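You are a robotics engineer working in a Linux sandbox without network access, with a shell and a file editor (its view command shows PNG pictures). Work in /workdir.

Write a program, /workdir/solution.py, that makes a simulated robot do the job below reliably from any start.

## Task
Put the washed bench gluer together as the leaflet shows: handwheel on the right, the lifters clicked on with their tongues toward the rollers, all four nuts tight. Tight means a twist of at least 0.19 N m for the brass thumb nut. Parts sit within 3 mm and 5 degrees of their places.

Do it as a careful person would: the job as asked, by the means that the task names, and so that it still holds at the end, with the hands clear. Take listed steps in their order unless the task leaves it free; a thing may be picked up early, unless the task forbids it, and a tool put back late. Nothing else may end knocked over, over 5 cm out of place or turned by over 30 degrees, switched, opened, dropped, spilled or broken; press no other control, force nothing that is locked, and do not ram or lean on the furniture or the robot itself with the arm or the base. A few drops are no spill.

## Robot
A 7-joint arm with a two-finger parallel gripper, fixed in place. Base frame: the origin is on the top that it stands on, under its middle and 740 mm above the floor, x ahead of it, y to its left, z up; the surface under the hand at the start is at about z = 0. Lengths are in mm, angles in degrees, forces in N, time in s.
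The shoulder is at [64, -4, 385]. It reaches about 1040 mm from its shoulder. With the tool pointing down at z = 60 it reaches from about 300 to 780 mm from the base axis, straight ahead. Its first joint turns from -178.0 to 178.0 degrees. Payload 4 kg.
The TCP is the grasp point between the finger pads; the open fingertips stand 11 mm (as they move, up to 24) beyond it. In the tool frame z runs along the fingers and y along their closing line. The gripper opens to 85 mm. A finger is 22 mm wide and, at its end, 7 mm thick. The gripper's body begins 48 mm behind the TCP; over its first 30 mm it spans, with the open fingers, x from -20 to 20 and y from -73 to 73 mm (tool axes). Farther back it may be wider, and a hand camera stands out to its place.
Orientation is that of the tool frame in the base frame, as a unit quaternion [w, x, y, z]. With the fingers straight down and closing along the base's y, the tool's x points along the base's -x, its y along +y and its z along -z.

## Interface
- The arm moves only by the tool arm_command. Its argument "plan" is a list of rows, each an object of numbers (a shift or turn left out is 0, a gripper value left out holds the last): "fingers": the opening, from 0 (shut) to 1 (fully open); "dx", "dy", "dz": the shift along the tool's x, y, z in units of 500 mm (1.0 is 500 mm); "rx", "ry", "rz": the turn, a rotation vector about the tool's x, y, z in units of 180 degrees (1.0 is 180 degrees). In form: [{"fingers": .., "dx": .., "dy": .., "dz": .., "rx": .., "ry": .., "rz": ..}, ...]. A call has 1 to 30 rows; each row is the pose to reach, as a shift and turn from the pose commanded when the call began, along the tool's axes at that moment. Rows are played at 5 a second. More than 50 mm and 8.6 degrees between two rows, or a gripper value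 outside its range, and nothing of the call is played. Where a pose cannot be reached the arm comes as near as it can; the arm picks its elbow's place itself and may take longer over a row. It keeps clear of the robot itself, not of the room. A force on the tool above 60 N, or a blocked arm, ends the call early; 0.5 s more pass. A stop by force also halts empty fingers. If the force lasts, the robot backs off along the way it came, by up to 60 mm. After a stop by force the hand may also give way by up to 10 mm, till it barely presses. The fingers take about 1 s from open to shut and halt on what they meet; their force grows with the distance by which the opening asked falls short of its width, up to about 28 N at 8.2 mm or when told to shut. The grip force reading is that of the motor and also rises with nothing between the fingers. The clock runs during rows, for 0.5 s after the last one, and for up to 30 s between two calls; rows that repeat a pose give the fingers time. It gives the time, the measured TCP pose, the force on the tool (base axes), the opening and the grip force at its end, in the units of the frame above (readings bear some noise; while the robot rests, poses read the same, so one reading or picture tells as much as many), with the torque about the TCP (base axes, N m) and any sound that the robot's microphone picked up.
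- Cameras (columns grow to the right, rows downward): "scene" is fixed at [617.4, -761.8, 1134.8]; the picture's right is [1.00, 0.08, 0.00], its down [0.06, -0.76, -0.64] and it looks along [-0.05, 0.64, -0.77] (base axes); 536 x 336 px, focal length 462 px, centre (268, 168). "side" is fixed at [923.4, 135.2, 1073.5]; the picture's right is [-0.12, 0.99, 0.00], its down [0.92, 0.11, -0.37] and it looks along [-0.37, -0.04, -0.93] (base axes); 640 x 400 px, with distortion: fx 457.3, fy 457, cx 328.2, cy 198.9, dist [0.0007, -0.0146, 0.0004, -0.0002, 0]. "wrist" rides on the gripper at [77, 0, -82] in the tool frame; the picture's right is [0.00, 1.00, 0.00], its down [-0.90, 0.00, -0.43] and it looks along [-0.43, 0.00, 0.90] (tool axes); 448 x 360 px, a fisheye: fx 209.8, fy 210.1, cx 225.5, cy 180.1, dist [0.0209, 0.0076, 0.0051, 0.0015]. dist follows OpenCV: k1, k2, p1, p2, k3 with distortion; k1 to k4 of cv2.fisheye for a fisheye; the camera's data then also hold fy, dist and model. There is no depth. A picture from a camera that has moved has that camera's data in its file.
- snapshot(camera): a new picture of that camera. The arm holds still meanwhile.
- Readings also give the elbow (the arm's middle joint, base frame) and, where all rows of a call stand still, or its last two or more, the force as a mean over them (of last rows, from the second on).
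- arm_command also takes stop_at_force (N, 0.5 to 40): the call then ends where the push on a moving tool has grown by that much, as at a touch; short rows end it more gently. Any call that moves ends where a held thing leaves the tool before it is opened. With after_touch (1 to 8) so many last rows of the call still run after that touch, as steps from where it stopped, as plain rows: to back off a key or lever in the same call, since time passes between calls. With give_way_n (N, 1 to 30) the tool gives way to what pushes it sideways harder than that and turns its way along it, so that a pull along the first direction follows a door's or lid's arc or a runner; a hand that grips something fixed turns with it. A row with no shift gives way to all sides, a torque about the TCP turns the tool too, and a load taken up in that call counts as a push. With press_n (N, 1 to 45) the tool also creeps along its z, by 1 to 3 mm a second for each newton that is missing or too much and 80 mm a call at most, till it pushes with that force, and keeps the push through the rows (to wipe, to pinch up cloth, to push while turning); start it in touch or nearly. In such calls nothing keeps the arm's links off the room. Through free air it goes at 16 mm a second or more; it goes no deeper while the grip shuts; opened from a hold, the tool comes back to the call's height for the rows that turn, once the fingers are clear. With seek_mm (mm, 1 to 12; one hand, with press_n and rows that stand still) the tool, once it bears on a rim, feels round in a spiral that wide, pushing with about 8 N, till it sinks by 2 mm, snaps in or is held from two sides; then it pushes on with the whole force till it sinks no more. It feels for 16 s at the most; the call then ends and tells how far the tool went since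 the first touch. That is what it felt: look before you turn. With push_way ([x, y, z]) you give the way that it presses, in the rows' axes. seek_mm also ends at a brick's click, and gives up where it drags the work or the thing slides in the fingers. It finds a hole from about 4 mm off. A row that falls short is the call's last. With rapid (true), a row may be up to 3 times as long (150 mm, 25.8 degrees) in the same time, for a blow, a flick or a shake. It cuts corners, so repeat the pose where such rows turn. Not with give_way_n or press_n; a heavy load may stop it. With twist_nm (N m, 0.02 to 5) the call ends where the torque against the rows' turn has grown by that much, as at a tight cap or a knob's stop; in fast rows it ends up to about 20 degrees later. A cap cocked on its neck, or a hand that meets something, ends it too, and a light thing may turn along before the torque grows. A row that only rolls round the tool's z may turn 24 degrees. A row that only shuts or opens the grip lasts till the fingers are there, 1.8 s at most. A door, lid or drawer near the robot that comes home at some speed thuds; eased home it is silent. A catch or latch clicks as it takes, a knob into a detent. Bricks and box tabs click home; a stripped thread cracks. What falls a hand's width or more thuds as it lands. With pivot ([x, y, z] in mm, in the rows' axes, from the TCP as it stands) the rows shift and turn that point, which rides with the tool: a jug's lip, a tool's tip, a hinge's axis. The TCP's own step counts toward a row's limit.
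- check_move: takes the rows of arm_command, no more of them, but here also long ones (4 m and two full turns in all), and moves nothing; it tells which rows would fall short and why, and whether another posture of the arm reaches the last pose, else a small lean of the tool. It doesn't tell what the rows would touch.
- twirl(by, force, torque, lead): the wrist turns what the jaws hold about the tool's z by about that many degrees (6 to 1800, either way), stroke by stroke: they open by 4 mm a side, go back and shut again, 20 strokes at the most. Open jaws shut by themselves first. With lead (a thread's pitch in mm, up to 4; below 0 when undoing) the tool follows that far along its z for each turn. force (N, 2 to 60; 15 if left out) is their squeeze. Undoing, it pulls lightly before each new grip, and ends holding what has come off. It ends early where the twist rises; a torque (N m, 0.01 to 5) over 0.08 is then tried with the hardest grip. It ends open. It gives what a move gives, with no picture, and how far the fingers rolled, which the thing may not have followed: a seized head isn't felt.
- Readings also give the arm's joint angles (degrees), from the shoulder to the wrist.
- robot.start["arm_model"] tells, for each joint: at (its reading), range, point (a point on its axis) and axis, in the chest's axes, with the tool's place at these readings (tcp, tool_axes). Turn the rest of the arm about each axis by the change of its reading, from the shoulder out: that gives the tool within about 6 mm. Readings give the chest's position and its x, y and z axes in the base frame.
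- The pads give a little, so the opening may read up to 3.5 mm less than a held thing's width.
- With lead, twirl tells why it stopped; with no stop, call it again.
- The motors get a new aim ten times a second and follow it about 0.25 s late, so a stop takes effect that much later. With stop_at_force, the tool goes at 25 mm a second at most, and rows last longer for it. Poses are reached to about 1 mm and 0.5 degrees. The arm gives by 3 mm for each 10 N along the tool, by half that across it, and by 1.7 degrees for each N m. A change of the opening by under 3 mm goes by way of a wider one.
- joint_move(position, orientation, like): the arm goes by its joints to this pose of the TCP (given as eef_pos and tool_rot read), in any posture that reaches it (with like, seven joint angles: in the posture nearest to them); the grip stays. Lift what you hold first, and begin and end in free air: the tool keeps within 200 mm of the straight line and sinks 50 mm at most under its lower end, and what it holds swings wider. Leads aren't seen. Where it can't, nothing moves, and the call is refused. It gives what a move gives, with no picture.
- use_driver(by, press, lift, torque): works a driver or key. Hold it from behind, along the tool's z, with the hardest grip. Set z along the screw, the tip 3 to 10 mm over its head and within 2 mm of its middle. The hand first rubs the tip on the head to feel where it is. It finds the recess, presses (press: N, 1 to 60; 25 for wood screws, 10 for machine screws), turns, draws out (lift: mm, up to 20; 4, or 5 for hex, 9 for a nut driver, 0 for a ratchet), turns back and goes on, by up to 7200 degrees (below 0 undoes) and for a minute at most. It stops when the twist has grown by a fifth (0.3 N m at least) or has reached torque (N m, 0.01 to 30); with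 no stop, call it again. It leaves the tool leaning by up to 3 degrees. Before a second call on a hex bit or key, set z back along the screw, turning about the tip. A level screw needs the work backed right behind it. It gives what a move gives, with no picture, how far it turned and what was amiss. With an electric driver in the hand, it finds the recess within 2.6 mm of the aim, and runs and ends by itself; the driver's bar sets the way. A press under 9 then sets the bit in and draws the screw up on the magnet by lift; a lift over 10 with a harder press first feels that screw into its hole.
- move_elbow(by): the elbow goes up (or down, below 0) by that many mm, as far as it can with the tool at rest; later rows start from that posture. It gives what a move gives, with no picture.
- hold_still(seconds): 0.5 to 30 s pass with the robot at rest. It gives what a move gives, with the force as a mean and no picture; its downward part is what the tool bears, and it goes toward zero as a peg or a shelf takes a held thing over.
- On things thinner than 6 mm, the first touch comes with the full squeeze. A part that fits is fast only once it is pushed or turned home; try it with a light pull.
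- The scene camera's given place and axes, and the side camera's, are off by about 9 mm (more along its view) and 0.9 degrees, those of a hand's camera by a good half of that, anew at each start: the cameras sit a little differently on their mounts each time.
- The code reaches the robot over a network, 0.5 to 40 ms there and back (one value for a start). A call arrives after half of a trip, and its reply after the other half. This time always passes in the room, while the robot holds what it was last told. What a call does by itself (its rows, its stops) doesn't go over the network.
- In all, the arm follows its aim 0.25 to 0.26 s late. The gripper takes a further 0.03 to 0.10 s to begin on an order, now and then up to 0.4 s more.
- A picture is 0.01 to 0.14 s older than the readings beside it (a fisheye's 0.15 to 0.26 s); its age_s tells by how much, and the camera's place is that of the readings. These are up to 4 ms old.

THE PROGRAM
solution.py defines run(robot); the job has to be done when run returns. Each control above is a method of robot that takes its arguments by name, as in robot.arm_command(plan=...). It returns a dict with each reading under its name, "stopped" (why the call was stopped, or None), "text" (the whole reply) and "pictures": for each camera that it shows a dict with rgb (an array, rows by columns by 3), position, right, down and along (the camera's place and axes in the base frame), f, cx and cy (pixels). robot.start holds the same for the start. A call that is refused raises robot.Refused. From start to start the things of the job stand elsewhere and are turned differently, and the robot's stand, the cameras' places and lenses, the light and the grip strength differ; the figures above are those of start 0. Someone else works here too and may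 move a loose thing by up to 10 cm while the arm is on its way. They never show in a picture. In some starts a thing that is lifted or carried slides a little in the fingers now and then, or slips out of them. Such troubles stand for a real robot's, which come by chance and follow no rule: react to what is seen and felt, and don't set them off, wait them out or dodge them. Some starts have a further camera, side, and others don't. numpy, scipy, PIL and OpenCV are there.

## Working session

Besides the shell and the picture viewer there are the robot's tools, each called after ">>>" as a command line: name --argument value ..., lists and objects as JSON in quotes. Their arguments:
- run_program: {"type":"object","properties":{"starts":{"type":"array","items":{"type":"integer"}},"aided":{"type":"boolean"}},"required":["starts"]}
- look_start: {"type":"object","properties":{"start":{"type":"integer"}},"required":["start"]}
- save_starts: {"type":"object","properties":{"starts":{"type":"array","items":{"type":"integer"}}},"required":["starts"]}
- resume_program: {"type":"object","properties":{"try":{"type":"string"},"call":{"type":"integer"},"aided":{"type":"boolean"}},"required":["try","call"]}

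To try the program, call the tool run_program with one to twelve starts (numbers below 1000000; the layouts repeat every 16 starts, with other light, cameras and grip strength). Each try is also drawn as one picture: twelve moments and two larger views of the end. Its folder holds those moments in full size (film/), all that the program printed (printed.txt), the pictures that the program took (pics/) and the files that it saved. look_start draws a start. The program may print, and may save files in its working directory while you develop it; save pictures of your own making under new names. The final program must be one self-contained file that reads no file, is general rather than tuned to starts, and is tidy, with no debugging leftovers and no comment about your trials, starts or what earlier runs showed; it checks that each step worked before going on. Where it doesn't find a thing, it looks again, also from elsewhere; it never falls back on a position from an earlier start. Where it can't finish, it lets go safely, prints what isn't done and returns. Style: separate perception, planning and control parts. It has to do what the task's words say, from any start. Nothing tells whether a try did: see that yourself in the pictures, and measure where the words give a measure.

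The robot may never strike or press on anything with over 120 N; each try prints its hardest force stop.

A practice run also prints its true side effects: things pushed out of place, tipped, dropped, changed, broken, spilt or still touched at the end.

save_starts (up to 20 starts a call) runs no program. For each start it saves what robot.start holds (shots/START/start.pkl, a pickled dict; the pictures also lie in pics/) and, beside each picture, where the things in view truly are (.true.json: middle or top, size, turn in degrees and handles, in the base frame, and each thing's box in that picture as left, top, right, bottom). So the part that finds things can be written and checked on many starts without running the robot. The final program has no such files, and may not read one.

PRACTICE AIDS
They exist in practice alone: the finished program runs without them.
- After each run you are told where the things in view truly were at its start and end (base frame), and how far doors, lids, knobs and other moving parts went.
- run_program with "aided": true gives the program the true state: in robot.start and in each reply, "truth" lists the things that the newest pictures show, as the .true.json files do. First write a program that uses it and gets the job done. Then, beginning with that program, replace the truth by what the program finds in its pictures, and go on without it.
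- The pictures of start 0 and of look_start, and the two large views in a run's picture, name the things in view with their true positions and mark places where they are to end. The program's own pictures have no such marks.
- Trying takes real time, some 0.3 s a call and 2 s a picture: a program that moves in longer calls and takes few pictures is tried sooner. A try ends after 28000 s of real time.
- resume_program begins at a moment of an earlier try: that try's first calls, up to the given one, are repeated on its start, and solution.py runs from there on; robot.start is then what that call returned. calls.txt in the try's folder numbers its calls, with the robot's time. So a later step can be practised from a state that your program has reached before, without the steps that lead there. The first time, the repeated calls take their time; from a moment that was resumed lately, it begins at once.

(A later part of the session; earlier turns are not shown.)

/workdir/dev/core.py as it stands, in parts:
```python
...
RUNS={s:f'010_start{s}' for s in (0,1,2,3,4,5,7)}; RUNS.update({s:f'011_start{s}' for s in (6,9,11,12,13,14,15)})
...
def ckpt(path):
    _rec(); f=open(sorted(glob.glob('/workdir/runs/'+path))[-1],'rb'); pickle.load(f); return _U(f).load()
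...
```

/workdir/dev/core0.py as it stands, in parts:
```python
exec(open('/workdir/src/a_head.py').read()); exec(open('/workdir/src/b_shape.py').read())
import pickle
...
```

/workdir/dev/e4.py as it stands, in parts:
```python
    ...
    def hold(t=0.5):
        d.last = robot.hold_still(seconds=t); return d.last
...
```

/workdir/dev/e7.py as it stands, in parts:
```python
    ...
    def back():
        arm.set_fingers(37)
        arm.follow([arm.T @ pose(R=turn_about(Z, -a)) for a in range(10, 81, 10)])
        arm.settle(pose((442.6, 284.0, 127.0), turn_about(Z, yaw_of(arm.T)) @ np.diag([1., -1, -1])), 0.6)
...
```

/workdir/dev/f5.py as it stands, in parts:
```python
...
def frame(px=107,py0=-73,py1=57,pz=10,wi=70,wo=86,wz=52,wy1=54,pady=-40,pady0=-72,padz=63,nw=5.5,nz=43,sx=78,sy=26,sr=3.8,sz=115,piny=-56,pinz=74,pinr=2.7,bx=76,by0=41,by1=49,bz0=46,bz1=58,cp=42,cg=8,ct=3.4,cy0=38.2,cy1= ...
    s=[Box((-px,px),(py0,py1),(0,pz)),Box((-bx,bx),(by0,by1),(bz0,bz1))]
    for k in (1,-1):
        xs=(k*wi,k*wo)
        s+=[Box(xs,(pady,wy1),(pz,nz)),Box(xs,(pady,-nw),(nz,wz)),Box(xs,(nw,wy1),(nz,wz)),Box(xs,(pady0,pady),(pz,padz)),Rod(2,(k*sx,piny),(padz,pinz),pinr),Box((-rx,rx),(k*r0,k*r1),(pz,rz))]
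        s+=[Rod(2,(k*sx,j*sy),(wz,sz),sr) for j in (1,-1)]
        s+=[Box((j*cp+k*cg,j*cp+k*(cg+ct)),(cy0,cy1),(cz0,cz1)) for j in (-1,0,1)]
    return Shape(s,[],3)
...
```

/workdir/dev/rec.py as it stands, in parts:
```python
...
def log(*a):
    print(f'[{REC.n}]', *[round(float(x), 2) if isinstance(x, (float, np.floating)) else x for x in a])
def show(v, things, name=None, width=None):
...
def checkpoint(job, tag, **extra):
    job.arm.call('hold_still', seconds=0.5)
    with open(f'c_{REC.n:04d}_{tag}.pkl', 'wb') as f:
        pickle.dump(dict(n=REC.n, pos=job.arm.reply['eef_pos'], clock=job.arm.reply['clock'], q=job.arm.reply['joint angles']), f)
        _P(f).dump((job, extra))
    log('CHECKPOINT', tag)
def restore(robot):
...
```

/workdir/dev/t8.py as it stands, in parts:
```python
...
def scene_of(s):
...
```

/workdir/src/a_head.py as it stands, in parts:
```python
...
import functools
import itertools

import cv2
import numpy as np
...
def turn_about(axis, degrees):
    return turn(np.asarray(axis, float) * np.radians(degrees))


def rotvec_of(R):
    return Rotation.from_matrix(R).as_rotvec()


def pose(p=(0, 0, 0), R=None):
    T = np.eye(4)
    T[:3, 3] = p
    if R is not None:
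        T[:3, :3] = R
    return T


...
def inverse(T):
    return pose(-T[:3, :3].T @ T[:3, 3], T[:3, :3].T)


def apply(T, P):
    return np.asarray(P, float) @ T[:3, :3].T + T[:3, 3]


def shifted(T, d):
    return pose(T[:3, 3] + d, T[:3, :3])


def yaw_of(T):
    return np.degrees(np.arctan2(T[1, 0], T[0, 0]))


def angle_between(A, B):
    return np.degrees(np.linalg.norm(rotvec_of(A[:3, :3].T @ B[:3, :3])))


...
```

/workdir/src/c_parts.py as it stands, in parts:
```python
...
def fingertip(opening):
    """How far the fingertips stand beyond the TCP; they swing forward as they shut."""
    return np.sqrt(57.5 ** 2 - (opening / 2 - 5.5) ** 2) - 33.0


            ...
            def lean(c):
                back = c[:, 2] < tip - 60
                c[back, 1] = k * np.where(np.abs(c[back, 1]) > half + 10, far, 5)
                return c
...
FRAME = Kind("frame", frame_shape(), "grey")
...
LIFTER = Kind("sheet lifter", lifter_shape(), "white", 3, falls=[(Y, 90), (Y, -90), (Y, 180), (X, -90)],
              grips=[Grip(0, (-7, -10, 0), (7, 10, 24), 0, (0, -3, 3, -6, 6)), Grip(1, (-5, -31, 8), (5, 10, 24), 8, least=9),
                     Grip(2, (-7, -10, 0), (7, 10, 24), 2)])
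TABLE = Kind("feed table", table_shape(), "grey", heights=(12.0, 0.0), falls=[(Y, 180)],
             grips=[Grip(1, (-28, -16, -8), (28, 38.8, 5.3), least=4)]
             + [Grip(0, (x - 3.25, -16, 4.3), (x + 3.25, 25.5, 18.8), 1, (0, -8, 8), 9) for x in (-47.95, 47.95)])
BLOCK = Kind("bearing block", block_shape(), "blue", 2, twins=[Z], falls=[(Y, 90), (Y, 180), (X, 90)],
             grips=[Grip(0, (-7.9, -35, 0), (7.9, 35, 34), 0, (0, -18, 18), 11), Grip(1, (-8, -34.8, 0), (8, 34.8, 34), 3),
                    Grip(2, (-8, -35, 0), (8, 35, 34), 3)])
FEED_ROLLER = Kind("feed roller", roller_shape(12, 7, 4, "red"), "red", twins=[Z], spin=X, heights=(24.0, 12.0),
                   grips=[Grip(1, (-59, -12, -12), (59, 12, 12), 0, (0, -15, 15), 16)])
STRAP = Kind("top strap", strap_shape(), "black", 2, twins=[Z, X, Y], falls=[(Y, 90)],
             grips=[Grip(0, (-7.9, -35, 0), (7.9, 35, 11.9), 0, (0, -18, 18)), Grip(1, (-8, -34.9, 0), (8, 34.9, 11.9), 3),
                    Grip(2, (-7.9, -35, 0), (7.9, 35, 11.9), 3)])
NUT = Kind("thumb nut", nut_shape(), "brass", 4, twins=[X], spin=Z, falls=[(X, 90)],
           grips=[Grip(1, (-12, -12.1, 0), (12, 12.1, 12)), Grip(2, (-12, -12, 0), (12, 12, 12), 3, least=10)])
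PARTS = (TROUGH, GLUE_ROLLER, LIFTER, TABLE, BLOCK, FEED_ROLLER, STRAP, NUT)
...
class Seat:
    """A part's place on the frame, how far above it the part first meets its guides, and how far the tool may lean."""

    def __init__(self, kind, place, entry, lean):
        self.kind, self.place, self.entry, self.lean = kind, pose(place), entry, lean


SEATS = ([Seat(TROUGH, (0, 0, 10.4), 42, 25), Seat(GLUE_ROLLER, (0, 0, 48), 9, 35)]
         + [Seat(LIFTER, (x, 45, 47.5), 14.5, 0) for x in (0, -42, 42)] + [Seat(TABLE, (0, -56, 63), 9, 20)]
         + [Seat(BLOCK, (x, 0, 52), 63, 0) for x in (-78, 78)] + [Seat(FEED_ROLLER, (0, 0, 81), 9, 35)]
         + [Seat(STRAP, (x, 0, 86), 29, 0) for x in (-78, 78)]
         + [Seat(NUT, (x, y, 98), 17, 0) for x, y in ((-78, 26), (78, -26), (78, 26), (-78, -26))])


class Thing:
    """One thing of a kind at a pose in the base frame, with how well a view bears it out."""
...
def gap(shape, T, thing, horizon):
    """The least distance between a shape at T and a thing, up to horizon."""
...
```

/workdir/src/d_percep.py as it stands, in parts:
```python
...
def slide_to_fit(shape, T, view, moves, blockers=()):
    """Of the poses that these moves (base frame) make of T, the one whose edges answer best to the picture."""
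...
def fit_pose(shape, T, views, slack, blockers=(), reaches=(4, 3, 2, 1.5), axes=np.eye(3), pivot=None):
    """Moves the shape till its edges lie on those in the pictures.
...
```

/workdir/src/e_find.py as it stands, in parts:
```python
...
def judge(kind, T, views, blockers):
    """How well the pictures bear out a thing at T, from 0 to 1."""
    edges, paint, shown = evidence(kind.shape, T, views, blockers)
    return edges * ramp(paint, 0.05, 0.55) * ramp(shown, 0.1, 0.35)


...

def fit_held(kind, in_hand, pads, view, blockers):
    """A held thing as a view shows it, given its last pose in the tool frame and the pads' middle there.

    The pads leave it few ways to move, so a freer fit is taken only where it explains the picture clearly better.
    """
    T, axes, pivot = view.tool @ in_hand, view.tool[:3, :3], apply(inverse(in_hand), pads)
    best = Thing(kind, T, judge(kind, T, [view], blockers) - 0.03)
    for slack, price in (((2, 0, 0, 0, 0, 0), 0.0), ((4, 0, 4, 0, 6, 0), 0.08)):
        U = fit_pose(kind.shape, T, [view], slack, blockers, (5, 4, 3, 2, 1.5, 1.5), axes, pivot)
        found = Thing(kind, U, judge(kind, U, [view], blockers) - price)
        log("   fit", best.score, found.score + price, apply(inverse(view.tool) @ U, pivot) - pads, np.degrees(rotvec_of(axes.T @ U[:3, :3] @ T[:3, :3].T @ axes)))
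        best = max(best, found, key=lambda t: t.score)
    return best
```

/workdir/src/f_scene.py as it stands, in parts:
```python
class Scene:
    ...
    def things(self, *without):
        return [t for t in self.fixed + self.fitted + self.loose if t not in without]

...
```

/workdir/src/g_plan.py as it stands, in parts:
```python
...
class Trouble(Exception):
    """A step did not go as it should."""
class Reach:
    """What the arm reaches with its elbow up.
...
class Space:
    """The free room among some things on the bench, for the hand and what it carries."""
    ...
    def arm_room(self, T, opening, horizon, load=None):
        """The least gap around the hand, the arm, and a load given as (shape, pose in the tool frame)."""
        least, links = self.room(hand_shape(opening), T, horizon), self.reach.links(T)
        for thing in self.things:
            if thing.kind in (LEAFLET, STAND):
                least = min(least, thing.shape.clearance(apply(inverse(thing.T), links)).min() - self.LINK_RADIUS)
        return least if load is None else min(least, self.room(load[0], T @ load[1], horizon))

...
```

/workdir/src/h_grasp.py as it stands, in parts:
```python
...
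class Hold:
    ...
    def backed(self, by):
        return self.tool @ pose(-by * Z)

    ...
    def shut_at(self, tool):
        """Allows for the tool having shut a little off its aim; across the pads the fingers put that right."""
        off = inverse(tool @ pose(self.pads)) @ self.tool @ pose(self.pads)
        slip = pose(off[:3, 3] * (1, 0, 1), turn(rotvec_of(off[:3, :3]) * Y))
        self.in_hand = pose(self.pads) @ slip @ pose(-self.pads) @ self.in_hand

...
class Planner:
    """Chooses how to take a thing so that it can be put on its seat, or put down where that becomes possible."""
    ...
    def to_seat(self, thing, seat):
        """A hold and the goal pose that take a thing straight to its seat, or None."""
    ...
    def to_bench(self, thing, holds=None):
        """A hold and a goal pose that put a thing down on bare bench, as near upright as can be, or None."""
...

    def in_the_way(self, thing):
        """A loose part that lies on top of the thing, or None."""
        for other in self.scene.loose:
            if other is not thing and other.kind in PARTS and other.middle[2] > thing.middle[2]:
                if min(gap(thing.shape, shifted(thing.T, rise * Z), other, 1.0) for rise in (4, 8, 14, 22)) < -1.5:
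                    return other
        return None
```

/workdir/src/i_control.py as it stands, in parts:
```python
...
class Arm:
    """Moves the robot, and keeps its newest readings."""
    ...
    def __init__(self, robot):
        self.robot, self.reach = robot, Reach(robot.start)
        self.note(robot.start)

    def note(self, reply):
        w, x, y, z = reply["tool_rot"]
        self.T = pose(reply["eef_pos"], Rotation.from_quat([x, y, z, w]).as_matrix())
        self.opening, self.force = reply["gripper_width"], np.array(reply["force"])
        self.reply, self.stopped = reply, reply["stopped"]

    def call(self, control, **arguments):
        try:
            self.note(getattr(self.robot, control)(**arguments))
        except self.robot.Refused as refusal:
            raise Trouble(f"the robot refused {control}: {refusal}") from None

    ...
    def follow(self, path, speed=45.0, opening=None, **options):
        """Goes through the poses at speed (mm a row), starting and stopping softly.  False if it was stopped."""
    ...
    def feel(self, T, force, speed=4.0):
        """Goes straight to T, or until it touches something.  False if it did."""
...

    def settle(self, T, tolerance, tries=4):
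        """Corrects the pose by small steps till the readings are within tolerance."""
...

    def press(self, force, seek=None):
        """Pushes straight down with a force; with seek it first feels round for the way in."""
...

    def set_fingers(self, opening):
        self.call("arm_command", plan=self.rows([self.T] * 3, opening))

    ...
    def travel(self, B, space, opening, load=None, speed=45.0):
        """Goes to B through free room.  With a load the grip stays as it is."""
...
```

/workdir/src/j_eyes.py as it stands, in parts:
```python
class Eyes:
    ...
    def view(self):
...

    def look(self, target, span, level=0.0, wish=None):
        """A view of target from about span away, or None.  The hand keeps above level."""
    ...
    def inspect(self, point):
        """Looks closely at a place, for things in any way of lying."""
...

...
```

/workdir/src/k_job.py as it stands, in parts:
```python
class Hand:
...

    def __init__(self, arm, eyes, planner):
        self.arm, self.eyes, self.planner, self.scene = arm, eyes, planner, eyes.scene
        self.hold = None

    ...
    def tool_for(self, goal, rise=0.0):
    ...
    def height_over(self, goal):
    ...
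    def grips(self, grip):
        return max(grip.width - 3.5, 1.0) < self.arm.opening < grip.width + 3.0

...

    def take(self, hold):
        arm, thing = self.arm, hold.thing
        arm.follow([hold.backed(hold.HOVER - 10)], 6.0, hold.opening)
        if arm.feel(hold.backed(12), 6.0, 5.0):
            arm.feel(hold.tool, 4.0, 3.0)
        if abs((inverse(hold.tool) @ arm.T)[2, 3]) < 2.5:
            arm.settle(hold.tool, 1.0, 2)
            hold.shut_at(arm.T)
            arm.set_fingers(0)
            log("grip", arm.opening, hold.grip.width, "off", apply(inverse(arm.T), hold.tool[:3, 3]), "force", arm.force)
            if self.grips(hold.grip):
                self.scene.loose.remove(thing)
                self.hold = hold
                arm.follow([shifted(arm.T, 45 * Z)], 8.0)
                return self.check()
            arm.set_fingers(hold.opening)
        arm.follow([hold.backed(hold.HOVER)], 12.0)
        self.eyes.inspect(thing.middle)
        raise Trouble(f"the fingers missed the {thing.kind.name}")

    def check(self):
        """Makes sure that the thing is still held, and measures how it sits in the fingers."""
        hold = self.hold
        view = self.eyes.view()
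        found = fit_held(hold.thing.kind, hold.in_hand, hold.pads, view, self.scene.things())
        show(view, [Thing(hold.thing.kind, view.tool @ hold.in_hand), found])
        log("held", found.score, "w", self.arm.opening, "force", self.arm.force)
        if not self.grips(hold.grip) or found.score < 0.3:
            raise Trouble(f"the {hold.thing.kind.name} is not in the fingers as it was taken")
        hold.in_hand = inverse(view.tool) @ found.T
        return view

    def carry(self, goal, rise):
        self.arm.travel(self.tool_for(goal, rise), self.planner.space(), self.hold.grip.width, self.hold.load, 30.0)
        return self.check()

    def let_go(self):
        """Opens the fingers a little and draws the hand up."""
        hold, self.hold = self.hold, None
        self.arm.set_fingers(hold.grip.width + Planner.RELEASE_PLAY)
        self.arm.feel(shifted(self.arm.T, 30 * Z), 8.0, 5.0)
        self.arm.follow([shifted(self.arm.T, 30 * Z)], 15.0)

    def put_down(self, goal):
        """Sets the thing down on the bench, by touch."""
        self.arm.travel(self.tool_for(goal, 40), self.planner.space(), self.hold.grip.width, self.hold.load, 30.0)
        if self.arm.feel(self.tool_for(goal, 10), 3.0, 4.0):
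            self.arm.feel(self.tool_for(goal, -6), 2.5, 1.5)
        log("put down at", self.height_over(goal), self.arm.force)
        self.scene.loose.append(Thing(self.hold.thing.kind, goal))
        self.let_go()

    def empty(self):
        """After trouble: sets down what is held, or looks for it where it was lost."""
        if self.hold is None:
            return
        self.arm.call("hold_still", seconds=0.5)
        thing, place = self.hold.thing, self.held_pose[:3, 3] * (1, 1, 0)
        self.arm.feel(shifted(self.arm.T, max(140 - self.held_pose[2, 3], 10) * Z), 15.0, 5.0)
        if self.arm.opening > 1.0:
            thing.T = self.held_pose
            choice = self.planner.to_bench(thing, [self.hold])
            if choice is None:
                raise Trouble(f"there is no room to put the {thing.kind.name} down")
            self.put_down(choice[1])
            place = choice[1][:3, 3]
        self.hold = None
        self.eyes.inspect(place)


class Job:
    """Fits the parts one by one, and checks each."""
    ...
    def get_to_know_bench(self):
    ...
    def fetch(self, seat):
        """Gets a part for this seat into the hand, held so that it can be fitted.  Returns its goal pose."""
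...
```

View /workdir/v/a.png

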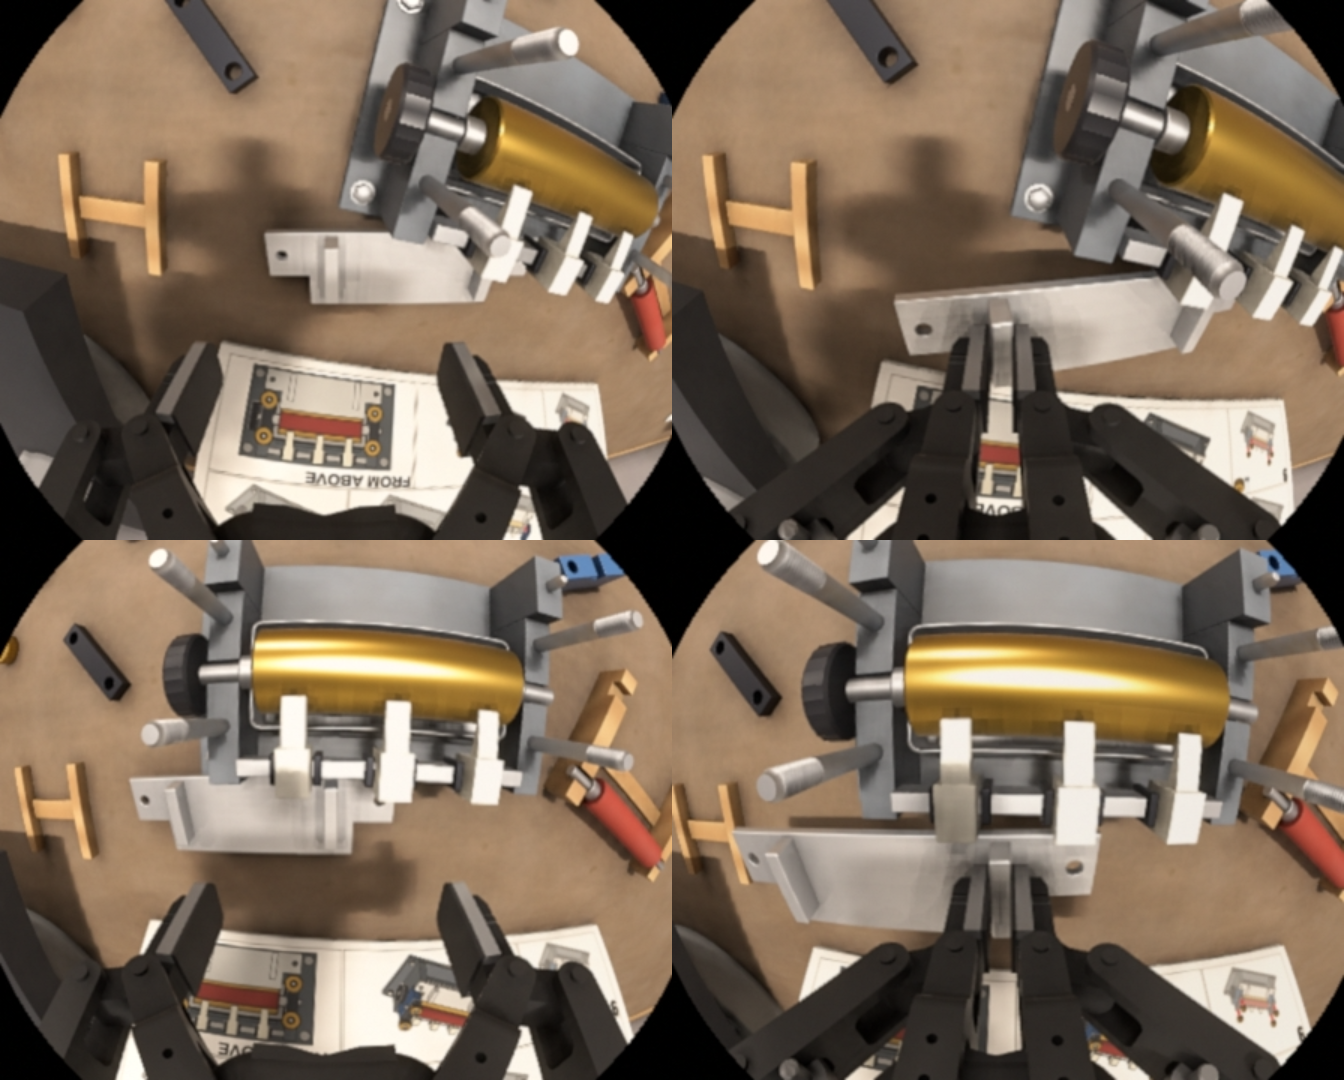

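```bash
cd /workdir; python - <<'EOF'
import re
def sub(path, old, new, n=1):
    s=open(path).read(); assert s.count(old)>=1, (path, old); open(path,'w').write(s.replace(old,new) if n==0 else s.replace(old,new,n))

sub('src/c_parts.py','''    """A part's place on the frame, how far above it the part first meets its guides, and how far the tool may lean."""

    def __init__(self, kind, place, entry, lean):
        self.kind, self.place, self.entry, self.lean = kind, pose(place), entry, lean
''','''    """A part's place on the frame.

    entry: how far above it the part first meets its guides; stop: how far above it the part comes to rest
    without being turned; lean: how far the tool may lean.
    """

    def __init__(self, kind, place, entry, lean=0, stop=0.0):
        self.kind, self.place, self.entry, self.lean, self.stop = kind, pose(place), entry, lean, stop
''')
sub('src/c_parts.py','''         + [Seat(LIFTER, (x, 45, 47.5), 14.5, 0) for x in (0, -42, 42)] + [Seat(TABLE, (0, -56, 63), 9, 20)]
         + [Seat(BLOCK, (x, 0, 52), 63, 0) for x in (-78, 78)] + [Seat(FEED_ROLLER, (0, 0, 81), 9, 35)]
         + [Seat(STRAP, (x, 0, 86), 29, 0) for x in (-78, 78)]
         + [Seat(NUT, (x, y, 98), 17, 0) for x, y in ((-78, 26), (78, -26), (78, 26), (-78, -26))])
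''','''         + [Seat(LIFTER, (x, 45, 48), 14) for x in (0, -42, 42)] + [Seat(TABLE, (0, -56, 63), 9, 20)]
         + [Seat(BLOCK, (x, 0, 52), 63) for x in (-78, 78)] + [Seat(FEED_ROLLER, (0, 0, 81), 9, 35)]
         + [Seat(STRAP, (x, 0, 86), 29) for x in (-78, 78)]
         + [Seat(NUT, (x, y, 98), 17, stop=8.0) for x, y in ((-78, 26), (78, -26), (78, 26), (-78, -26))])
THREAD_PITCH, TIGHT_TWIST = 1.25, 0.19
''')

s=open('src/e_find.py').read()
i=s.index('def fit_held')
s=s[:i]+'''def fit_held(kind, in_hand, pads, view, blockers):
    """A held thing as a view shows it, given its last pose in the tool frame and the pads' middle there.

    The pads leave it few ways to move, so a freer fit is taken only where it explains the picture clearly better.
    """
    def fit(start, slack, price):
        U = fit_pose(kind.shape, start, [view], slack, blockers, (5, 4, 3, 2, 1.5, 1.5), axes, pivot)
        found = Thing(kind, U, judge(kind, U, [view], blockers) - price)
        log("   fit", found.score + price, apply(inverse(view.tool) @ U, pivot) - pads, np.degrees(rotvec_of(axes.T @ U[:3, :3] @ T[:3, :3].T @ axes))[1])
        return found

    T, axes, pivot = view.tool @ in_hand, view.tool[:3, :3], apply(inverse(in_hand), pads)
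    fits = [Thing(kind, T, judge(kind, T, [view], blockers) - 0.03),
            fit(T, (2, 0, 0, 0, 0, 0), 0.0), fit(T, (4, 0, 4, 0, 6, 0), 0.08)]
    if max(t.score for t in fits) < 0.55:
        at = view.tool @ pose(pads)
        slides = [at @ pose((x, 0, z), turn_about(Y, tilt)) @ inverse(at)
                  for x in np.arange(-12, 12.1, 1.5) for z in range(-3, 13, 3) for tilt in range(-28, 29, 4)]
        fits.append(fit(slide_to_fit(kind.shape, T, view, slides, blockers), (4, 0, 4, 0, 6, 0), 0.12))
    return max(fits, key=lambda t: t.score)


def fit_seated(kind, goal, views, blockers, rises=(0,)):
    """A part in its guides as the views show it: it may stand too high or be tipped, but hardly sit off to a side."""
    poses = [fit_pose(kind.shape, shifted(goal, rise * Z), views, (0.4, 0.4, 4, 2, 2, 0.4), blockers, (4, 3, 2, 1.5, 1.5))
             for rise in rises]
    return max((Thing(kind, T, judge(kind, T, views, blockers)) for T in poses), key=lambda t: t.score)


def highest_rise(thing, goal):
    """How far the thing's highest-standing end is above where it would be at the goal."""
    ends = np.array([(x, y, 0) for x in (thing.shape.low[0], thing.shape.high[0]) for y in (thing.shape.low[1], thing.shape.high[1])])
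    ends = ends * (1, thing.kind.spin is not X, 1)
    return (apply(thing.T, ends) - apply(goal, ends))[:, 2].max()
'''
open('src/e_find.py','w').write(s)

sub('src/h_grasp.py','''    def in_the_way(self, thing):''','''    def way_out(self, hold):
        """Shifts that lift a thing clear: straight up, or first out from under what overhangs it."""
        thing, space = hold.thing, self.space(hold.thing)
        near = [(t, min(gap(thing.shape, thing.T, t, 4.0), 3.0)) for t in space.things if gap(thing.shape, thing.T, t, 90.0) < 90]

        def spare(way):
            corners = [np.zeros(3), *way, way[-1] + 45 * Z]
            steps = np.vstack([np.linspace(a, b, int(np.linalg.norm(b - a) / 6) + 2)[1:] for a, b in zip(corners, corners[1:])])
            least = 0.0
            for d in steps:
                gained = 0.3 * max(np.abs(d).sum() - 6, 0)
                least = min([least, space.arm_room(shifted(hold.tool, d), hold.grip.width, 2.0) - 1.0]
                            + [gap(thing.shape, shifted(thing.T, d), t, 4.0) - min(at_rest + gained, 3.0) for t, at_rest in near])
                if least < -6:
                    break
            return least

        aside = [far * turn_about(Z, bearing)[:, 0] for far in (12, 25, 50) for bearing in range(0, 360, 30)]
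        best, most = None, -np.inf
        for way in [[45 * Z]] + [[4 * Z, 4 * Z + d, 45 * Z + d] for d in aside]:
            left = spare(way)
            if left > most + 0.5:
                best, most = way, left
            if most > -1.0:
                break
        return best

    def in_the_way(self, thing):''')

sub('src/i_control.py','''        self.robot, self.reach = robot, Reach(robot.start)
''','''        self.robot, self.reach, self.sounds = robot, Reach(robot.start), []
''')
sub('src/i_control.py','''        self.reply, self.stopped = reply, reply["stopped"]
''','''        self.reply, self.stopped = reply, reply["stopped"]
        self.sounds += re.findall(r"snap|pop", str(reply.get("heard")))
''')
sub('src/i_control.py','''    def set_fingers(self, opening):''','''    def twirl(self, by, torque):
        """Screws on with the hardest grip, and ends open.  True if the twist rose to torque."""
        self.call("twirl", by=float(np.clip(by, 6, 1800)), force=60, torque=torque, lead=THREAD_PITCH)
        return "twist" in str(self.stopped)

    def set_fingers(self, opening):''')
sub('src/a_head.py','import itertools\n','import itertools\nimport re\n')

s=open('src/k_job.py').read()
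a=s.index('    def take(self, hold):'); b=s.index('    def check(self):')
s=s[:a]+'''    def take(self, hold):
        """Goes down from over the thing, shuts the fingers on it and lifts it."""
        arm, thing = self.arm, hold.thing
        arm.follow([hold.backed(hold.HOVER - 10)], 6.0, hold.opening)
        if arm.feel(hold.backed(12), 6.0, 5.0):
            arm.feel(hold.tool, 4.0, 3.0)
        if abs((inverse(hold.tool) @ arm.T)[2, 3]) < 2.5:
            arm.settle(hold.tool, 1.0, 2)
            hold.shut_at(arm.T)
            arm.set_fingers(0)
            log("grip", arm.opening, hold.grip.width, "off", apply(inverse(arm.T), hold.tool[:3, 3]), "force", arm.reply["grip_force"])
            if self.grips(hold.grip):
                return self.lift(hold)
            arm.set_fingers(hold.opening)
        arm.follow([hold.backed(hold.HOVER)], 12.0)
        self.eyes.inspect(thing.middle)
        raise Trouble(f"the fingers missed the {thing.kind.name}")

    def lift(self, hold):
        """Lifts what the fingers have shut on; if it does not come along as it should, puts it back."""
        arm, thing = self.arm, hold.thing
        path = [arm.T] + [shifted(arm.T, d) for d in self.planner.way_out(hold)]
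        log("way out", path[-1][:3, 3] - path[0][:3, 3]) if len(path) > 2 else None
        self.scene.loose.remove(thing)
        self.hold = hold
        for T in path[1:]:
            if not arm.follow([T], 8.0 if T is path[-1] else 4.0):
                break
        try:
            self.check()
        except Trouble:
            if arm.opening > self.EMPTY and arm.follow(path[-2::-1], 2.0, stop_at_force=4.0) is not None:
                self.let_go(hold.opening)
                self.eyes.inspect(thing.middle)
            raise

'''+s[b:]
s=s.replace('''    def __init__(self, arm, eyes, planner):
        self.arm, self.eyes''','''    EMPTY = 1.0

    def __init__(self, arm, eyes, planner):
        self.arm, self.eyes''')
s=s.replace("max(grip.width - 3.5, 1.0) <","max(grip.width - 3.5, self.EMPTY) <").replace("if self.arm.opening > 1.0:","if self.arm.opening > self.EMPTY:")
s=s.replace('''            if arm.opening > self.EMPTY and arm.follow(path[-2::-1], 2.0, stop_at_force=4.0) is not None:
''','''            if arm.opening > self.EMPTY:
                arm.follow(path[-2::-1], 2.0, stop_at_force=4.0)
''')
a=s.index('    def let_go(self):'); b=s.index('    def put_down(self')
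s=s[:a]+'''    def lower(self, seat, goal):
        """Lets the part down into its guides by touch, feeling for them if need be.  True if it went in."""
        def is_in():
            return self.height_over(goal) < seat.stop + 2.5 and self.grips(self.hold.grip)

        arm, above = self.arm, self.tool_for(goal, seat.entry + 4)
        if arm.feel(above, 5.0, 5.0):
            arm.settle(above, 0.5, 2)
            arm.feel(self.tool_for(goal, seat.stop - 4), 5.0, 2.0)
        log("down", (apply(self.held_pose, seat.kind.middle) - apply(goal, seat.kind.middle)) @ self.scene.frame.T[:3, :3], arm.sounds[-1:])
        if not is_in() and self.grips(self.hold.grip):
            arm.press(9.0, 3.0)
            log("seek", (apply(self.held_pose, seat.kind.middle) - apply(goal, seat.kind.middle)) @ self.scene.frame.T[:3, :3])
        return is_in()

    def let_go(self, opening=None):
        """Opens the fingers a little and draws the hand up."""
        hold, self.hold = self.hold, None
        self.arm.set_fingers(opening or hold.grip.width + Planner.RELEASE_PLAY)
        self.withdraw()

    def withdraw(self):
        self.arm.feel(shifted(self.arm.T, 30 * Z), 8.0, 5.0)
        self.arm.follow([shifted(self.arm.T, 30 * Z)], 15.0)

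'''+s[b:]
s=s.rstrip('\n')+'''

    def insert(self, seat, goal):
        """Carries the held part over its seat and lets it down; if it will not go in, looks at it anew."""
        arm, hand = self.arm, self.hand
        for _ in range(3):
            hand.carry(goal, seat.entry + 25)
            checkpoint(self, f"over{SEATS.index(seat)}", goal=goal)
            if hand.lower(seat, goal):
                return
            arm.feel(shifted(arm.T, (seat.entry + 15 - min(hand.height_over(goal), seat.entry)) * Z), 15.0, 4.0)
        raise Trouble(f"the {seat.kind.name} will not go onto its seat")

    def confirm(self, seat, goal):
        """Looks whether a part that was let go sits on its seat.  If not, it counts as loose again."""
        kind, others = seat.kind, self.scene.things()
        self.arm.set_fingers(Arm.FULL_OPENING)
        views = [self.eyes.view()]
        for roll in (70, -70, None):
            found = fit_seated(kind, goal, views, others)
            log("confirm", found.score, "at goal", judge(kind, goal, views, others), "rise", highest_rise(found, goal), angle_between(found.T, goal))
            show(views[-1], [Thing(kind, goal), found])
            if found.score > 0.45 and highest_rise(found, goal) < 3.0:
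                return
            if roll:
                views += filter(None, [self.eyes.look(apply(goal, kind.middle), 200, wish=(0, roll))])
        if found.score > 0.3 and highest_rise(found, goal) < 4.0:
            return
        found = fit_seated(kind, goal, views, others, np.arange(0, seat.entry + 1, 4.0))
        if found.score > 0.45:
            self.scene.loose.append(found)
        raise Trouble(f"the {kind.name} does not sit on its seat")

    def click_home(self, goal):
        """Presses on a lifter's back with shut fingers."""
        arm, top = self.arm, apply(goal, LIFTER.shape.high * Z)
        tools = [pose(top, goal[:3, :3] @ turn_about(Z, yaw) @ Reach.DOWN) @ pose(-fingertip(0) * Z) for yaw in range(0, 360, 90)]
        tool = min(tools, key=arm.reach.strain)
        arm.travel(shifted(tool, 30 * Z), self.planner.space(), 0.0)
        arm.feel(shifted(tool, -4 * Z), 10.0, 2.0)
        self.hand.withdraw()

    def screw_down(self, goal):
        """Runs the nut that sits on its thread down to the strap, and tightens it."""
        arm, hand = self.arm, self.hand
        height, opening = hand.height_over(goal), hand.hold.grip.width + 12
        hand.hold = None
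        arm.set_fingers(opening)
        checkpoint(self, f"thread{len(self.scene.fitted)}", goal=goal, height=height)
        stiff = False
        for _ in range(8):
            found = fit_seated(NUT, goal, [self.eyes.view()], self.scene.things(), (max(height, 0), 0, 4, 8))
            if found.score > 0.4:
                height = found.T[2, 3] - goal[2, 3]
            log("nut", found.score, height, stiff, arm.reply["elbow"])
            upright = turn_about(Z, yaw_of(arm.T)) @ Reach.DOWN
            arm.settle(pose(goal[:3, 3] + (max(height, 0) + 2.5 + fingertip(NUT.grips[0].width)) * Z, upright), 0.7, 2)
            if stiff and height < 2.0:
                return self.tighten()
            stiff = arm.twirl(max(height, 0) / THREAD_PITCH * 360 + 200, 0.13)
            height -= arm.reply["fingers rolled"] / 360 * THREAD_PITCH
        raise Trouble("a thumb nut does not run down its thread")

    def tighten(self):
        """Turns the nut as far as the fingers can, then tests that it stands the twist asked for."""
        checkpoint(self, f"snug{len(self.scene.fitted)}")
        for _ in range(3):
            self.arm.twirl(90, 2 * TIGHT_TWIST)
            if self.arm.twirl(45, TIGHT_TWIST + 0.01):
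                return
        log("NOT TIGHT")

    def fit(self, seat):
        """Puts one part on, trying anew after trouble."""
        for tries_left in range(4, -1, -1):
            try:
                goal = self.fetch(seat)
                self.arm.sounds.clear()
                self.insert(seat, goal)
                self.finish(seat, goal)
                return self.scene.fitted.append(Thing(seat.kind, goal))
            except Trouble as trouble:
                log("TROUBLE", trouble)
                if not tries_left:
                    raise
                self.hand.empty()

    def finish(self, seat, goal):
        if seat.kind is NUT:
            self.screw_down(goal)
            return self.hand.withdraw()
        if seat.kind is LIFTER and self.arm.sounds[-1:] != ["snap"]:
            self.arm.press(10.0)
        self.hand.let_go()
        self.confirm(seat, goal)
        if seat.kind is LIFTER and self.arm.sounds[-1:] != ["snap"]:
            self.scene.fitted.append(Thing(seat.kind, goal))
            self.click_home(goal)
            self.scene.fitted.pop()
'''
open('src/k_job.py','w').write(s)
EOF
cat > dev/e8.py <<'EOF'

@dev
def run(robot):
    extra = {}
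    if robot.start['clock'] < 1:
        job = Job(robot)
        job.get_to_know_bench()
        log('frame', job.scene.frame.T[:3, 3], yaw_of(job.scene.frame.T), 'mount', job.eyes.mount[:3, 3], job.eyes.offset)
        log([(t.kind.name.split()[-1], round(float(t.score), 2)) for t in job.scene.fixed[2:] + job.scene.loose])
        checkpoint(job, 'survey')
    else:
        job, extra = restore(robot)
    for seat in SEATS[len(job.scene.fitted):UPTO]:
        job.fit(seat)
        checkpoint(job, f'done{SEATS.index(seat)}')
UPTO = 12
EOF
./build.sh dev/rec.py dev/e8.py; cat dev/t8.py | head -40
```

```text
1887 solution.py
from core import *
def scene_of(s):
    st=pickle.load(open(f'/workdir/shots/{s}/start.pkl','rb'))
    tr=truths(s); u=[]
    for t in tr:
        if not any(o['name']==t['name'] and np.linalg.norm(np.subtract(o['centre'],t['centre']))<6 for o in u): u.append(t)
    sc=Scene()
    if s in RUNS:
        d,V,F,mount,offset=calibrated(RUNS[s]); u=all_truth(d)
    else: return None,None
    sc.frame=F; sc.fixed.append(F)
    for t in u:
        if t['name'] in KINDS:
            th=true_thing(t)
            if th.kind is GLUE_ROLLER: th.T=th.T@pose((-5.75,0,0))
            (sc.fixed if th.kind is LEAFLET else sc.loose).append(th)
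    sc.map_bare_bench(V)
    return sc,Reach(st)
def lean(T): return degrees_apart(T[:3,2],-Z)
for s in map(int,sys.argv[1:]):
    sc,reach=scene_of(s); pl=Planner(reach,sc); out=[]
    for seat in SEATS:
        t0=time.time(); c=[t for t in sc.loose if t.kind is seat.kind]
        if not c: out.append('none'); continue
        th=c[0]; txt=seat.kind.name.split()[-1][:4]+':'
        if pl.in_the_way(th): txt+='UNDER '
        if gap(th.shape,shifted(th.T,10*Z),sc.fixed[0],5)<3: txt+='STAND '
        for k in range(3):
            p=pl.to_seat(th,seat)
            if p: txt+=f'g{th.kind.grips.index(p[0].grip)} l{lean(p[0].tool):.0f}/{lean(p[1]@inverse(p[0].in_hand)):.0f} c{p[0].cost:.0f}'; break
            p=pl.to_bench(th)
            if not p: txt+='FAIL'; break
            txt+=f'stage(r{np.linalg.norm(th.middle[:2]):.0f} l{lean(p[0].tool):.0f} c{p[0].cost:.0f}) '; th.T=p[1]
        out.append(txt+(f' {time.time()-t0:.0f}s' if time.time()-t0>4 else ''))
        sc.loose.remove(th); sc.fitted.append(Thing(th.kind,sc.frame.T@seat.place))
    print(s,len(sc.bare),' | '.join(out),flush=True)
```

```bash
cd /workdir; cat > dev/t10.py <<'EOF'
exec(open('/workdir/dev/t8.py').read().split('def lean')[0])
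job,_=ckpt('016_start1/c_0237*')
t=[t for t in job.scene.loose if t.kind is TABLE][0]
h,g=job.planner.to_seat(t,SEATS[5]); t0=time.time(); print(job.planner.way_out(h), time.time()-t0)
for s in RUNS:
    sc,reach=scene_of(s); pl=Planner(reach,sc); out=[]
    for th in sc.loose:
        if th.kind in PARTS:
            p=pl.to_seat(th,[x for x in SEATS if x.kind is th.kind][0]) or pl.to_bench(th)
            if p:
                w=pl.way_out(p[0])
                if len(w)>1: out.append((th.kind.name,w[-1].round()))
            else: out.append((th.kind.name,None))
    sp=Space(reach,[t for t in sc.fixed if t.kind is not FRAME],0)
    rooms=[min(sp.arm_room(sc.frame.T@seat.place@pose(27*Z,turn_about(Z,a)@Reach.DOWN),37,90) for a in range(0,360,15)) for seat in SEATS[11:]]
    print(s,out,np.round(rooms),[round(np.linalg.norm((sc.frame.T@seat.place)[:2,3]-reach.shoulder[:2])) for seat in SEATS[11:]],flush=True)
EOF
cd dev; time python t10.py
```

```text
[array([0., 0., 4.]), array([ -0., -12.,   4.]), array([ -0., -12.,  45.])] 0.4266664981842041
0 [] [30. 28. 26. 27.] [391, 556, 540, 413]
1 [('feed table', array([ -6., -10.,  45.]))] [17. 28. 33. 18.] [477, 405, 363, 509]
2 [('bearing block', array([-10.,  -6.,  45.]))] [21. 24. 29. 26.] [517, 435, 396, 547]
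3 [('feed table', array([ 0., 12., 45.]))] [18. 34. 37. 15.] [473, 353, 327, 491]
4 [] [30. 28. 26. 27.] [391, 556, 540, 413]
5 [('top strap', array([12.,  0., 45.])), ('thumb nut', None), ('thumb nut', array([12.,  0., 45.]))] [30. 28. 26. 27.] [391, 556, 540, 413]
7 [] [30. 28. 26. 27.] [391, 555, 539, 413]
6 [('feed table', array([10.,  6., 45.]))] [20. 25. 30. 25.] [518, 435, 396, 548]
9 [] [21. 24. 29. 26.] [518, 436, 397, 548]
11 [] [16. 29. 33. 21.] [492, 398, 363, 519]
12 [] [21. 24. 29. 26.] [518, 435, 397, 548]
13 [('top strap', None)] [21. 24. 29. 26.] [518, 435, 396, 548]
14 [] [25. 24. 28. 31.] [542, 436, 405, 565]
15 [('feed roller', array([  6., -10.,  45.])), ('thumb nut', None), ('thumb nut', None)] [39. 19. 23. 37.] [300, 463, 444, 328]
real	2m17.036s
user	1m58.863s
sys	0m0.555s
```

>>> run_program --starts '[0,3,5,15]'

```text
start 0: the program ran to its end; ended at 996 s after 518 calls; force stops 0; side effects: none; picture: runs/023_start0/film.png
truly, at the start (base frame, mm): glue trough middle [304.0, -152.0, 14.0], turned 72.0 degrees; brass glue roller middle [301.0, 37.0, 25.0], turned -30.0 degrees; rubber feed roller middle [236.0, 68.0, 24.0], turned -30.0 degrees; blue bearing block middle [668.0, 143.0, 17.0], turned -53.0 degrees; black top strap middle [775.0, 414.0, 6.0], turned 153.0 degrees; blue bearing block middle [717.0, 260.0, 17.0], turned -38.0 degrees; black top strap middle [588.0, 67.0, 6.0], turned 93.0 degrees; feed table middle [626.0, 447.0, 22.0], turned 53.0 degrees; brass thumb nut middle [661.0, 200.0, 6.0], turned 121.0 degrees; brass thumb nut middle [682.0, 339.0, 6.0], turned 6.0 degrees; brass thumb nut middle [805.0, 226.0, 6.0], turned 138.0 degrees; brass thumb nut middle [814.0, 496.0,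 6.0], turned 102.0 degrees; white sheet lifter middle [437.0, -10.0, 12.0], turned 97.0 degrees; white sheet lifter middle [542.0, 95.0, 12.0], turned 135.0 degrees; white sheet lifter middle [752.0, 164.0, 12.0], turned 17.0 degrees; leaflet middle [316.0, 422.0, 133.0], turned 53.0 degrees
truly, at the end (base frame, mm): glue trough middle [492.0, 195.0, 24.0], turned 45.0 degrees; brass glue roller middle [495.0, 199.0, 48.0], turned -45.0 degrees; rubber feed roller middle [491.0, 195.0, 81.0], turned -45.0 degrees; blue bearing block middle [436.0, 139.0, 69.0], turned -135.0 degrees; black top strap middle [436.0, 140.0, 92.0], turned -133.0 degrees; blue bearing block middle [546.0, 250.0, 69.0], turned -135.0 degrees; black top strap middle [546.0, 250.0, 92.0], turned -135.0 degrees; feed table middle [523.0, 164.0, 73.0], turned 45.0 degrees; brass thumb nut middle [418.0, 158.0, 104.0], turned -49.0 degrees; brass thumb nut middle [682.0, 339.0, 6.0], turned 6.0 degrees; brass thumb nut middle [805.0, 226.0, 6.0], turned 138.0 degrees; brass thumb nut middle [814.0, 496.0, 6.0], turned 102.0 degrees; white sheet lifter middle [437.0, 189.0, 60.0], turned 45.0 degrees; white sheet lifter middle [467.0, 219.0, 60.0], turned 45.0 degrees; white sheet lifter middle [497.0, 249.0, 60.0], turned 45.0 degrees; roller rest middle [267.0, 50.0, 14.0], turned 60.0 degrees
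ok real 735 calls 518

start 3: the program ran to its end; ended at 654 s after 377 calls; force stops 0; side effects: none; picture: runs/023_start3/film.png
truly, at the start (base frame, mm): glue trough middle [702.0, -228.0, 14.0], turned 142.0 degrees; brass glue roller middle [655.0, -328.0, 25.0], turned 55.0 degrees; rubber feed roller middle [618.0, -390.0, 24.0], turned 55.0 degrees; blue bearing block middle [374.0, -191.0, 17.0], turned 65.0 degrees; black top strap middle [293.0, -47.0, 6.0], turned 162.0 degrees; blue bearing block middle [382.0, 45.0, 17.0], turned 149.0 degrees; black top strap middle [181.0, 201.0, 6.0], turned -73.0 degrees; feed table middle [327.0, 205.0, 10.0], turned -31.0 degrees; brass thumb nut middle [490.0, -10.0, 6.0], turned -52.0 degrees; brass thumb nut middle [465.0, 50.0, 6.0], turned -75.0 degrees; brass thumb nut middle [413.0, 153.0, 6.0], turned 138.0 degrees; brass thumb nut middle [248.0, 120.0, 6.0], turned -97.0 degrees; white sheet lifter middle [614.0, -25.0, 12.0], turned -129.0 degrees; white sheet lifter middle [591.0, -86.0, 12.0], turned -147.0 degrees; white sheet lifter middle [540.0, 34.0, 12.0], turned -5.0 degrees; leaflet middle [310.0, -388.0, 133.0], turned 147.0 degrees
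truly, at the end (base frame, mm): glue trough middle [442.0, -144.0, 24.0], turned 135.0 degrees; brass glue roller middle [438.0, -141.0, 48.0], turned 45.0 degrees; rubber feed roller middle [617.0, -390.0, 24.0], turned 55.0 degrees; blue bearing block middle [374.0, -191.0, 17.0], turned 65.0 degrees; black top strap middle [293.0, -47.0, 6.0], turned 162.0 degrees; blue bearing block middle [498.0, -200.0, 69.0], turned 135.0 degrees; black top strap middle [181.0, 201.0, 6.0], turned -73.0 degrees; feed table middle [474.0, -113.0, 73.0], turned 135.0 degrees; brass thumb nut middle [490.0, -10.0, 6.0], turned -52.0 degrees; brass thumb nut middle [465.0, 50.0, 6.0], turned -75.0 degrees; brass thumb nut middle [413.0, 153.0, 6.0], turned 138.0 degrees; brass thumb nut middle [248.0, 120.0, 6.0], turned -97.0 degrees; white sheet lifter middle [447.0, -199.0, 60.0], turned 135.0 degrees; white sheet lifter middle [418.0, -169.0, 60.0], turned 136.0 degrees; white sheet lifter middle [388.0, -140.0, 60.0], turned 135.0 degrees; leaflet middle [310.0, -388.0, 133.0], turned 147.0 degrees
Trouble('the bearing block is no longer where it was') real 633 calls 377

start 5: the program ran to its end; ended at 869 s after 448 calls; force stops 0; side effects: none; picture: runs/023_start5/film.png
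truly, at the start (base frame, mm): glue trough middle [322.0, -159.0, 14.0], turned -103.0 degrees; brass glue roller middle [321.0, 41.0, 25.0], turned -18.0 degrees; rubber feed roller middle [251.0, 58.0, 24.0], turned -18.0 degrees; blue bearing block middle [475.0, -25.0, 17.0], turned 114.0 degrees; black top strap middle [677.0, 354.0, 6.0], turned 42.0 degrees; blue bearing block middle [861.0, 463.0, 17.0], turned -130.0 degrees; black top strap middle [513.0, 352.0, 6.0], turned -116.0 degrees; feed table middle [708.0, 327.0, 22.0], turned -133.0 degrees; brass thumb nut middle [745.0, 175.0, 6.0], turned -66.0 degrees; brass thumb nut middle [767.0, 292.0, 6.0], turned 43.0 degrees; brass thumb nut middle [644.0, 306.0, 6.0], turned -166.0 degrees; brass thumb nut middle [778.0, 347.0, 6.0], turned 169.0 degrees; white sheet lifter middle [501.0, 51.0, 12.0], turned 168.0 degrees; white sheet lifter middle [656.0, 93.0, 12.0], turned 140.0 degrees; white sheet lifter middle [569.0, 118.0, 12.0], turned -17.0 degrees; leaflet middle [341.0, 437.0, 133.0], turned 43.0 degrees
truly, at the end (base frame, mm): glue trough middle [491.0, 194.0, 24.0], turned -135.0 degrees; brass glue roller middle [495.0, 199.0, 48.0], turned -45.0 degrees; rubber feed roller middle [492.0, 194.0, 81.0], turned 135.0 degrees; blue bearing block middle [436.0, 138.0, 69.0], turned 45.0 degrees; black top strap middle [547.0, 250.0, 92.0], turned 44.0 degrees; blue bearing block middle [547.0, 250.0, 69.0], turned -135.0 degrees; black top strap middle [437.0, 139.0, 92.0], turned -134.0 degrees; feed table middle [523.0, 163.0, 73.0], turned 45.0 degrees; brass thumb nut middle [745.0, 175.0, 6.0], turned -66.0 degrees; brass thumb nut middle [767.0, 292.0, 6.0], turned 43.0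 degrees; brass thumb nut middle [418.0, 158.0, 104.0], turned 33.0 degrees; brass thumb nut middle [778.0, 347.0, 6.0], turned 169.0 degrees; white sheet lifter middle [437.0, 189.0, 60.0], turned 45.0 degrees; white sheet lifter middle [497.0, 249.0, 60.0], turned 45.0 degrees; white sheet lifter middle [467.0, 219.0, 60.0], turned 45.0 degrees; roller rest middle [285.0, 47.0, 14.0], turned 72.0 degrees
ok real 663 calls 448

start 15: the program ran to its end; ended at 1040 s after 539 calls; force stops 0; side effects: none; picture: runs/023_start15/film.png
truly, at the start (base frame, mm): glue trough middle [277.0, -230.0, 14.0], turned -155.0 degrees; brass glue roller middle [250.0, -76.0, 25.0], turned -43.0 degrees; rubber feed roller middle [193.0, -31.0, 24.0], turned -43.0 degrees; blue bearing block middle [786.0, 404.0, 17.0], turned 177.0 degrees; black top strap middle [675.0, 353.0, 6.0], turned -113.0 degrees; blue bearing block middle [429.0, -15.0, 17.0], turned 154.0 degrees; black top strap middle [506.0, 267.0, 6.0], turned 27.0 degrees; feed table middle [641.0, 154.0, 22.0], turned -43.0 degrees; brass thumb nut middle [619.0, 138.0, 6.0], turned 45.0 degrees; brass thumb nut middle [636.0, 256.0, 6.0], turned 141.0 degrees; brass thumb nut middle [728.0, 232.0, 6.0], turned -122.0 degrees; white sheet lifter middle [456.0, -104.0, 12.0], turned 34.0 degrees; white sheet lifter middle [587.0, 29.0, 12.0], turned 1.0 degrees; white sheet lifter middle [539.0, 78.0, 12.0], turned 122.0 degrees
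truly, at the end (base frame, mm): glue trough middle [420.0, 123.0, 24.0], turned 45.0 degrees; brass glue roller middle [425.0, 128.0, 48.0], turned -45.0 degrees; rubber feed roller middle [420.0, 125.0, 81.0], turned 135.0 degrees; blue bearing block middle [476.0, 180.0, 69.0], turned 45.0 degrees; black top strap middle [476.0, 179.0, 92.0], turned -135.0 degrees; blue bearing block middle [366.0, 69.0, 69.0], turned 45.0 degrees; black top strap middle [366.0, 68.0, 92.0], turned 44.0 degrees; feed table middle [452.0, 93.0, 73.0], turned 45.0 degrees; brass thumb nut middle [347.0, 87.0, 104.0], turned -108.0 degrees; brass thumb nut middle [670.0, 151.0, 6.0], turned 1.0 degrees; brass thumb nut middle [636.0, 256.0, 6.0], turned 141.0 degrees; brass thumb nut middle [728.0, 232.0, 6.0], turned -122.0 degrees; white sheet lifter middle [426.0, 178.0, 60.0], turned 45.0 degrees; white sheet lifter middle [367.0, 119.0, 60.0], turned 45.0 degrees; white sheet lifter middle [396.0, 148.0, 60.0], turned 45.0 degrees; roller rest middle [220.0, -56.0, 14.0], turned 47.0 degrees
ok real 769 calls 539
```

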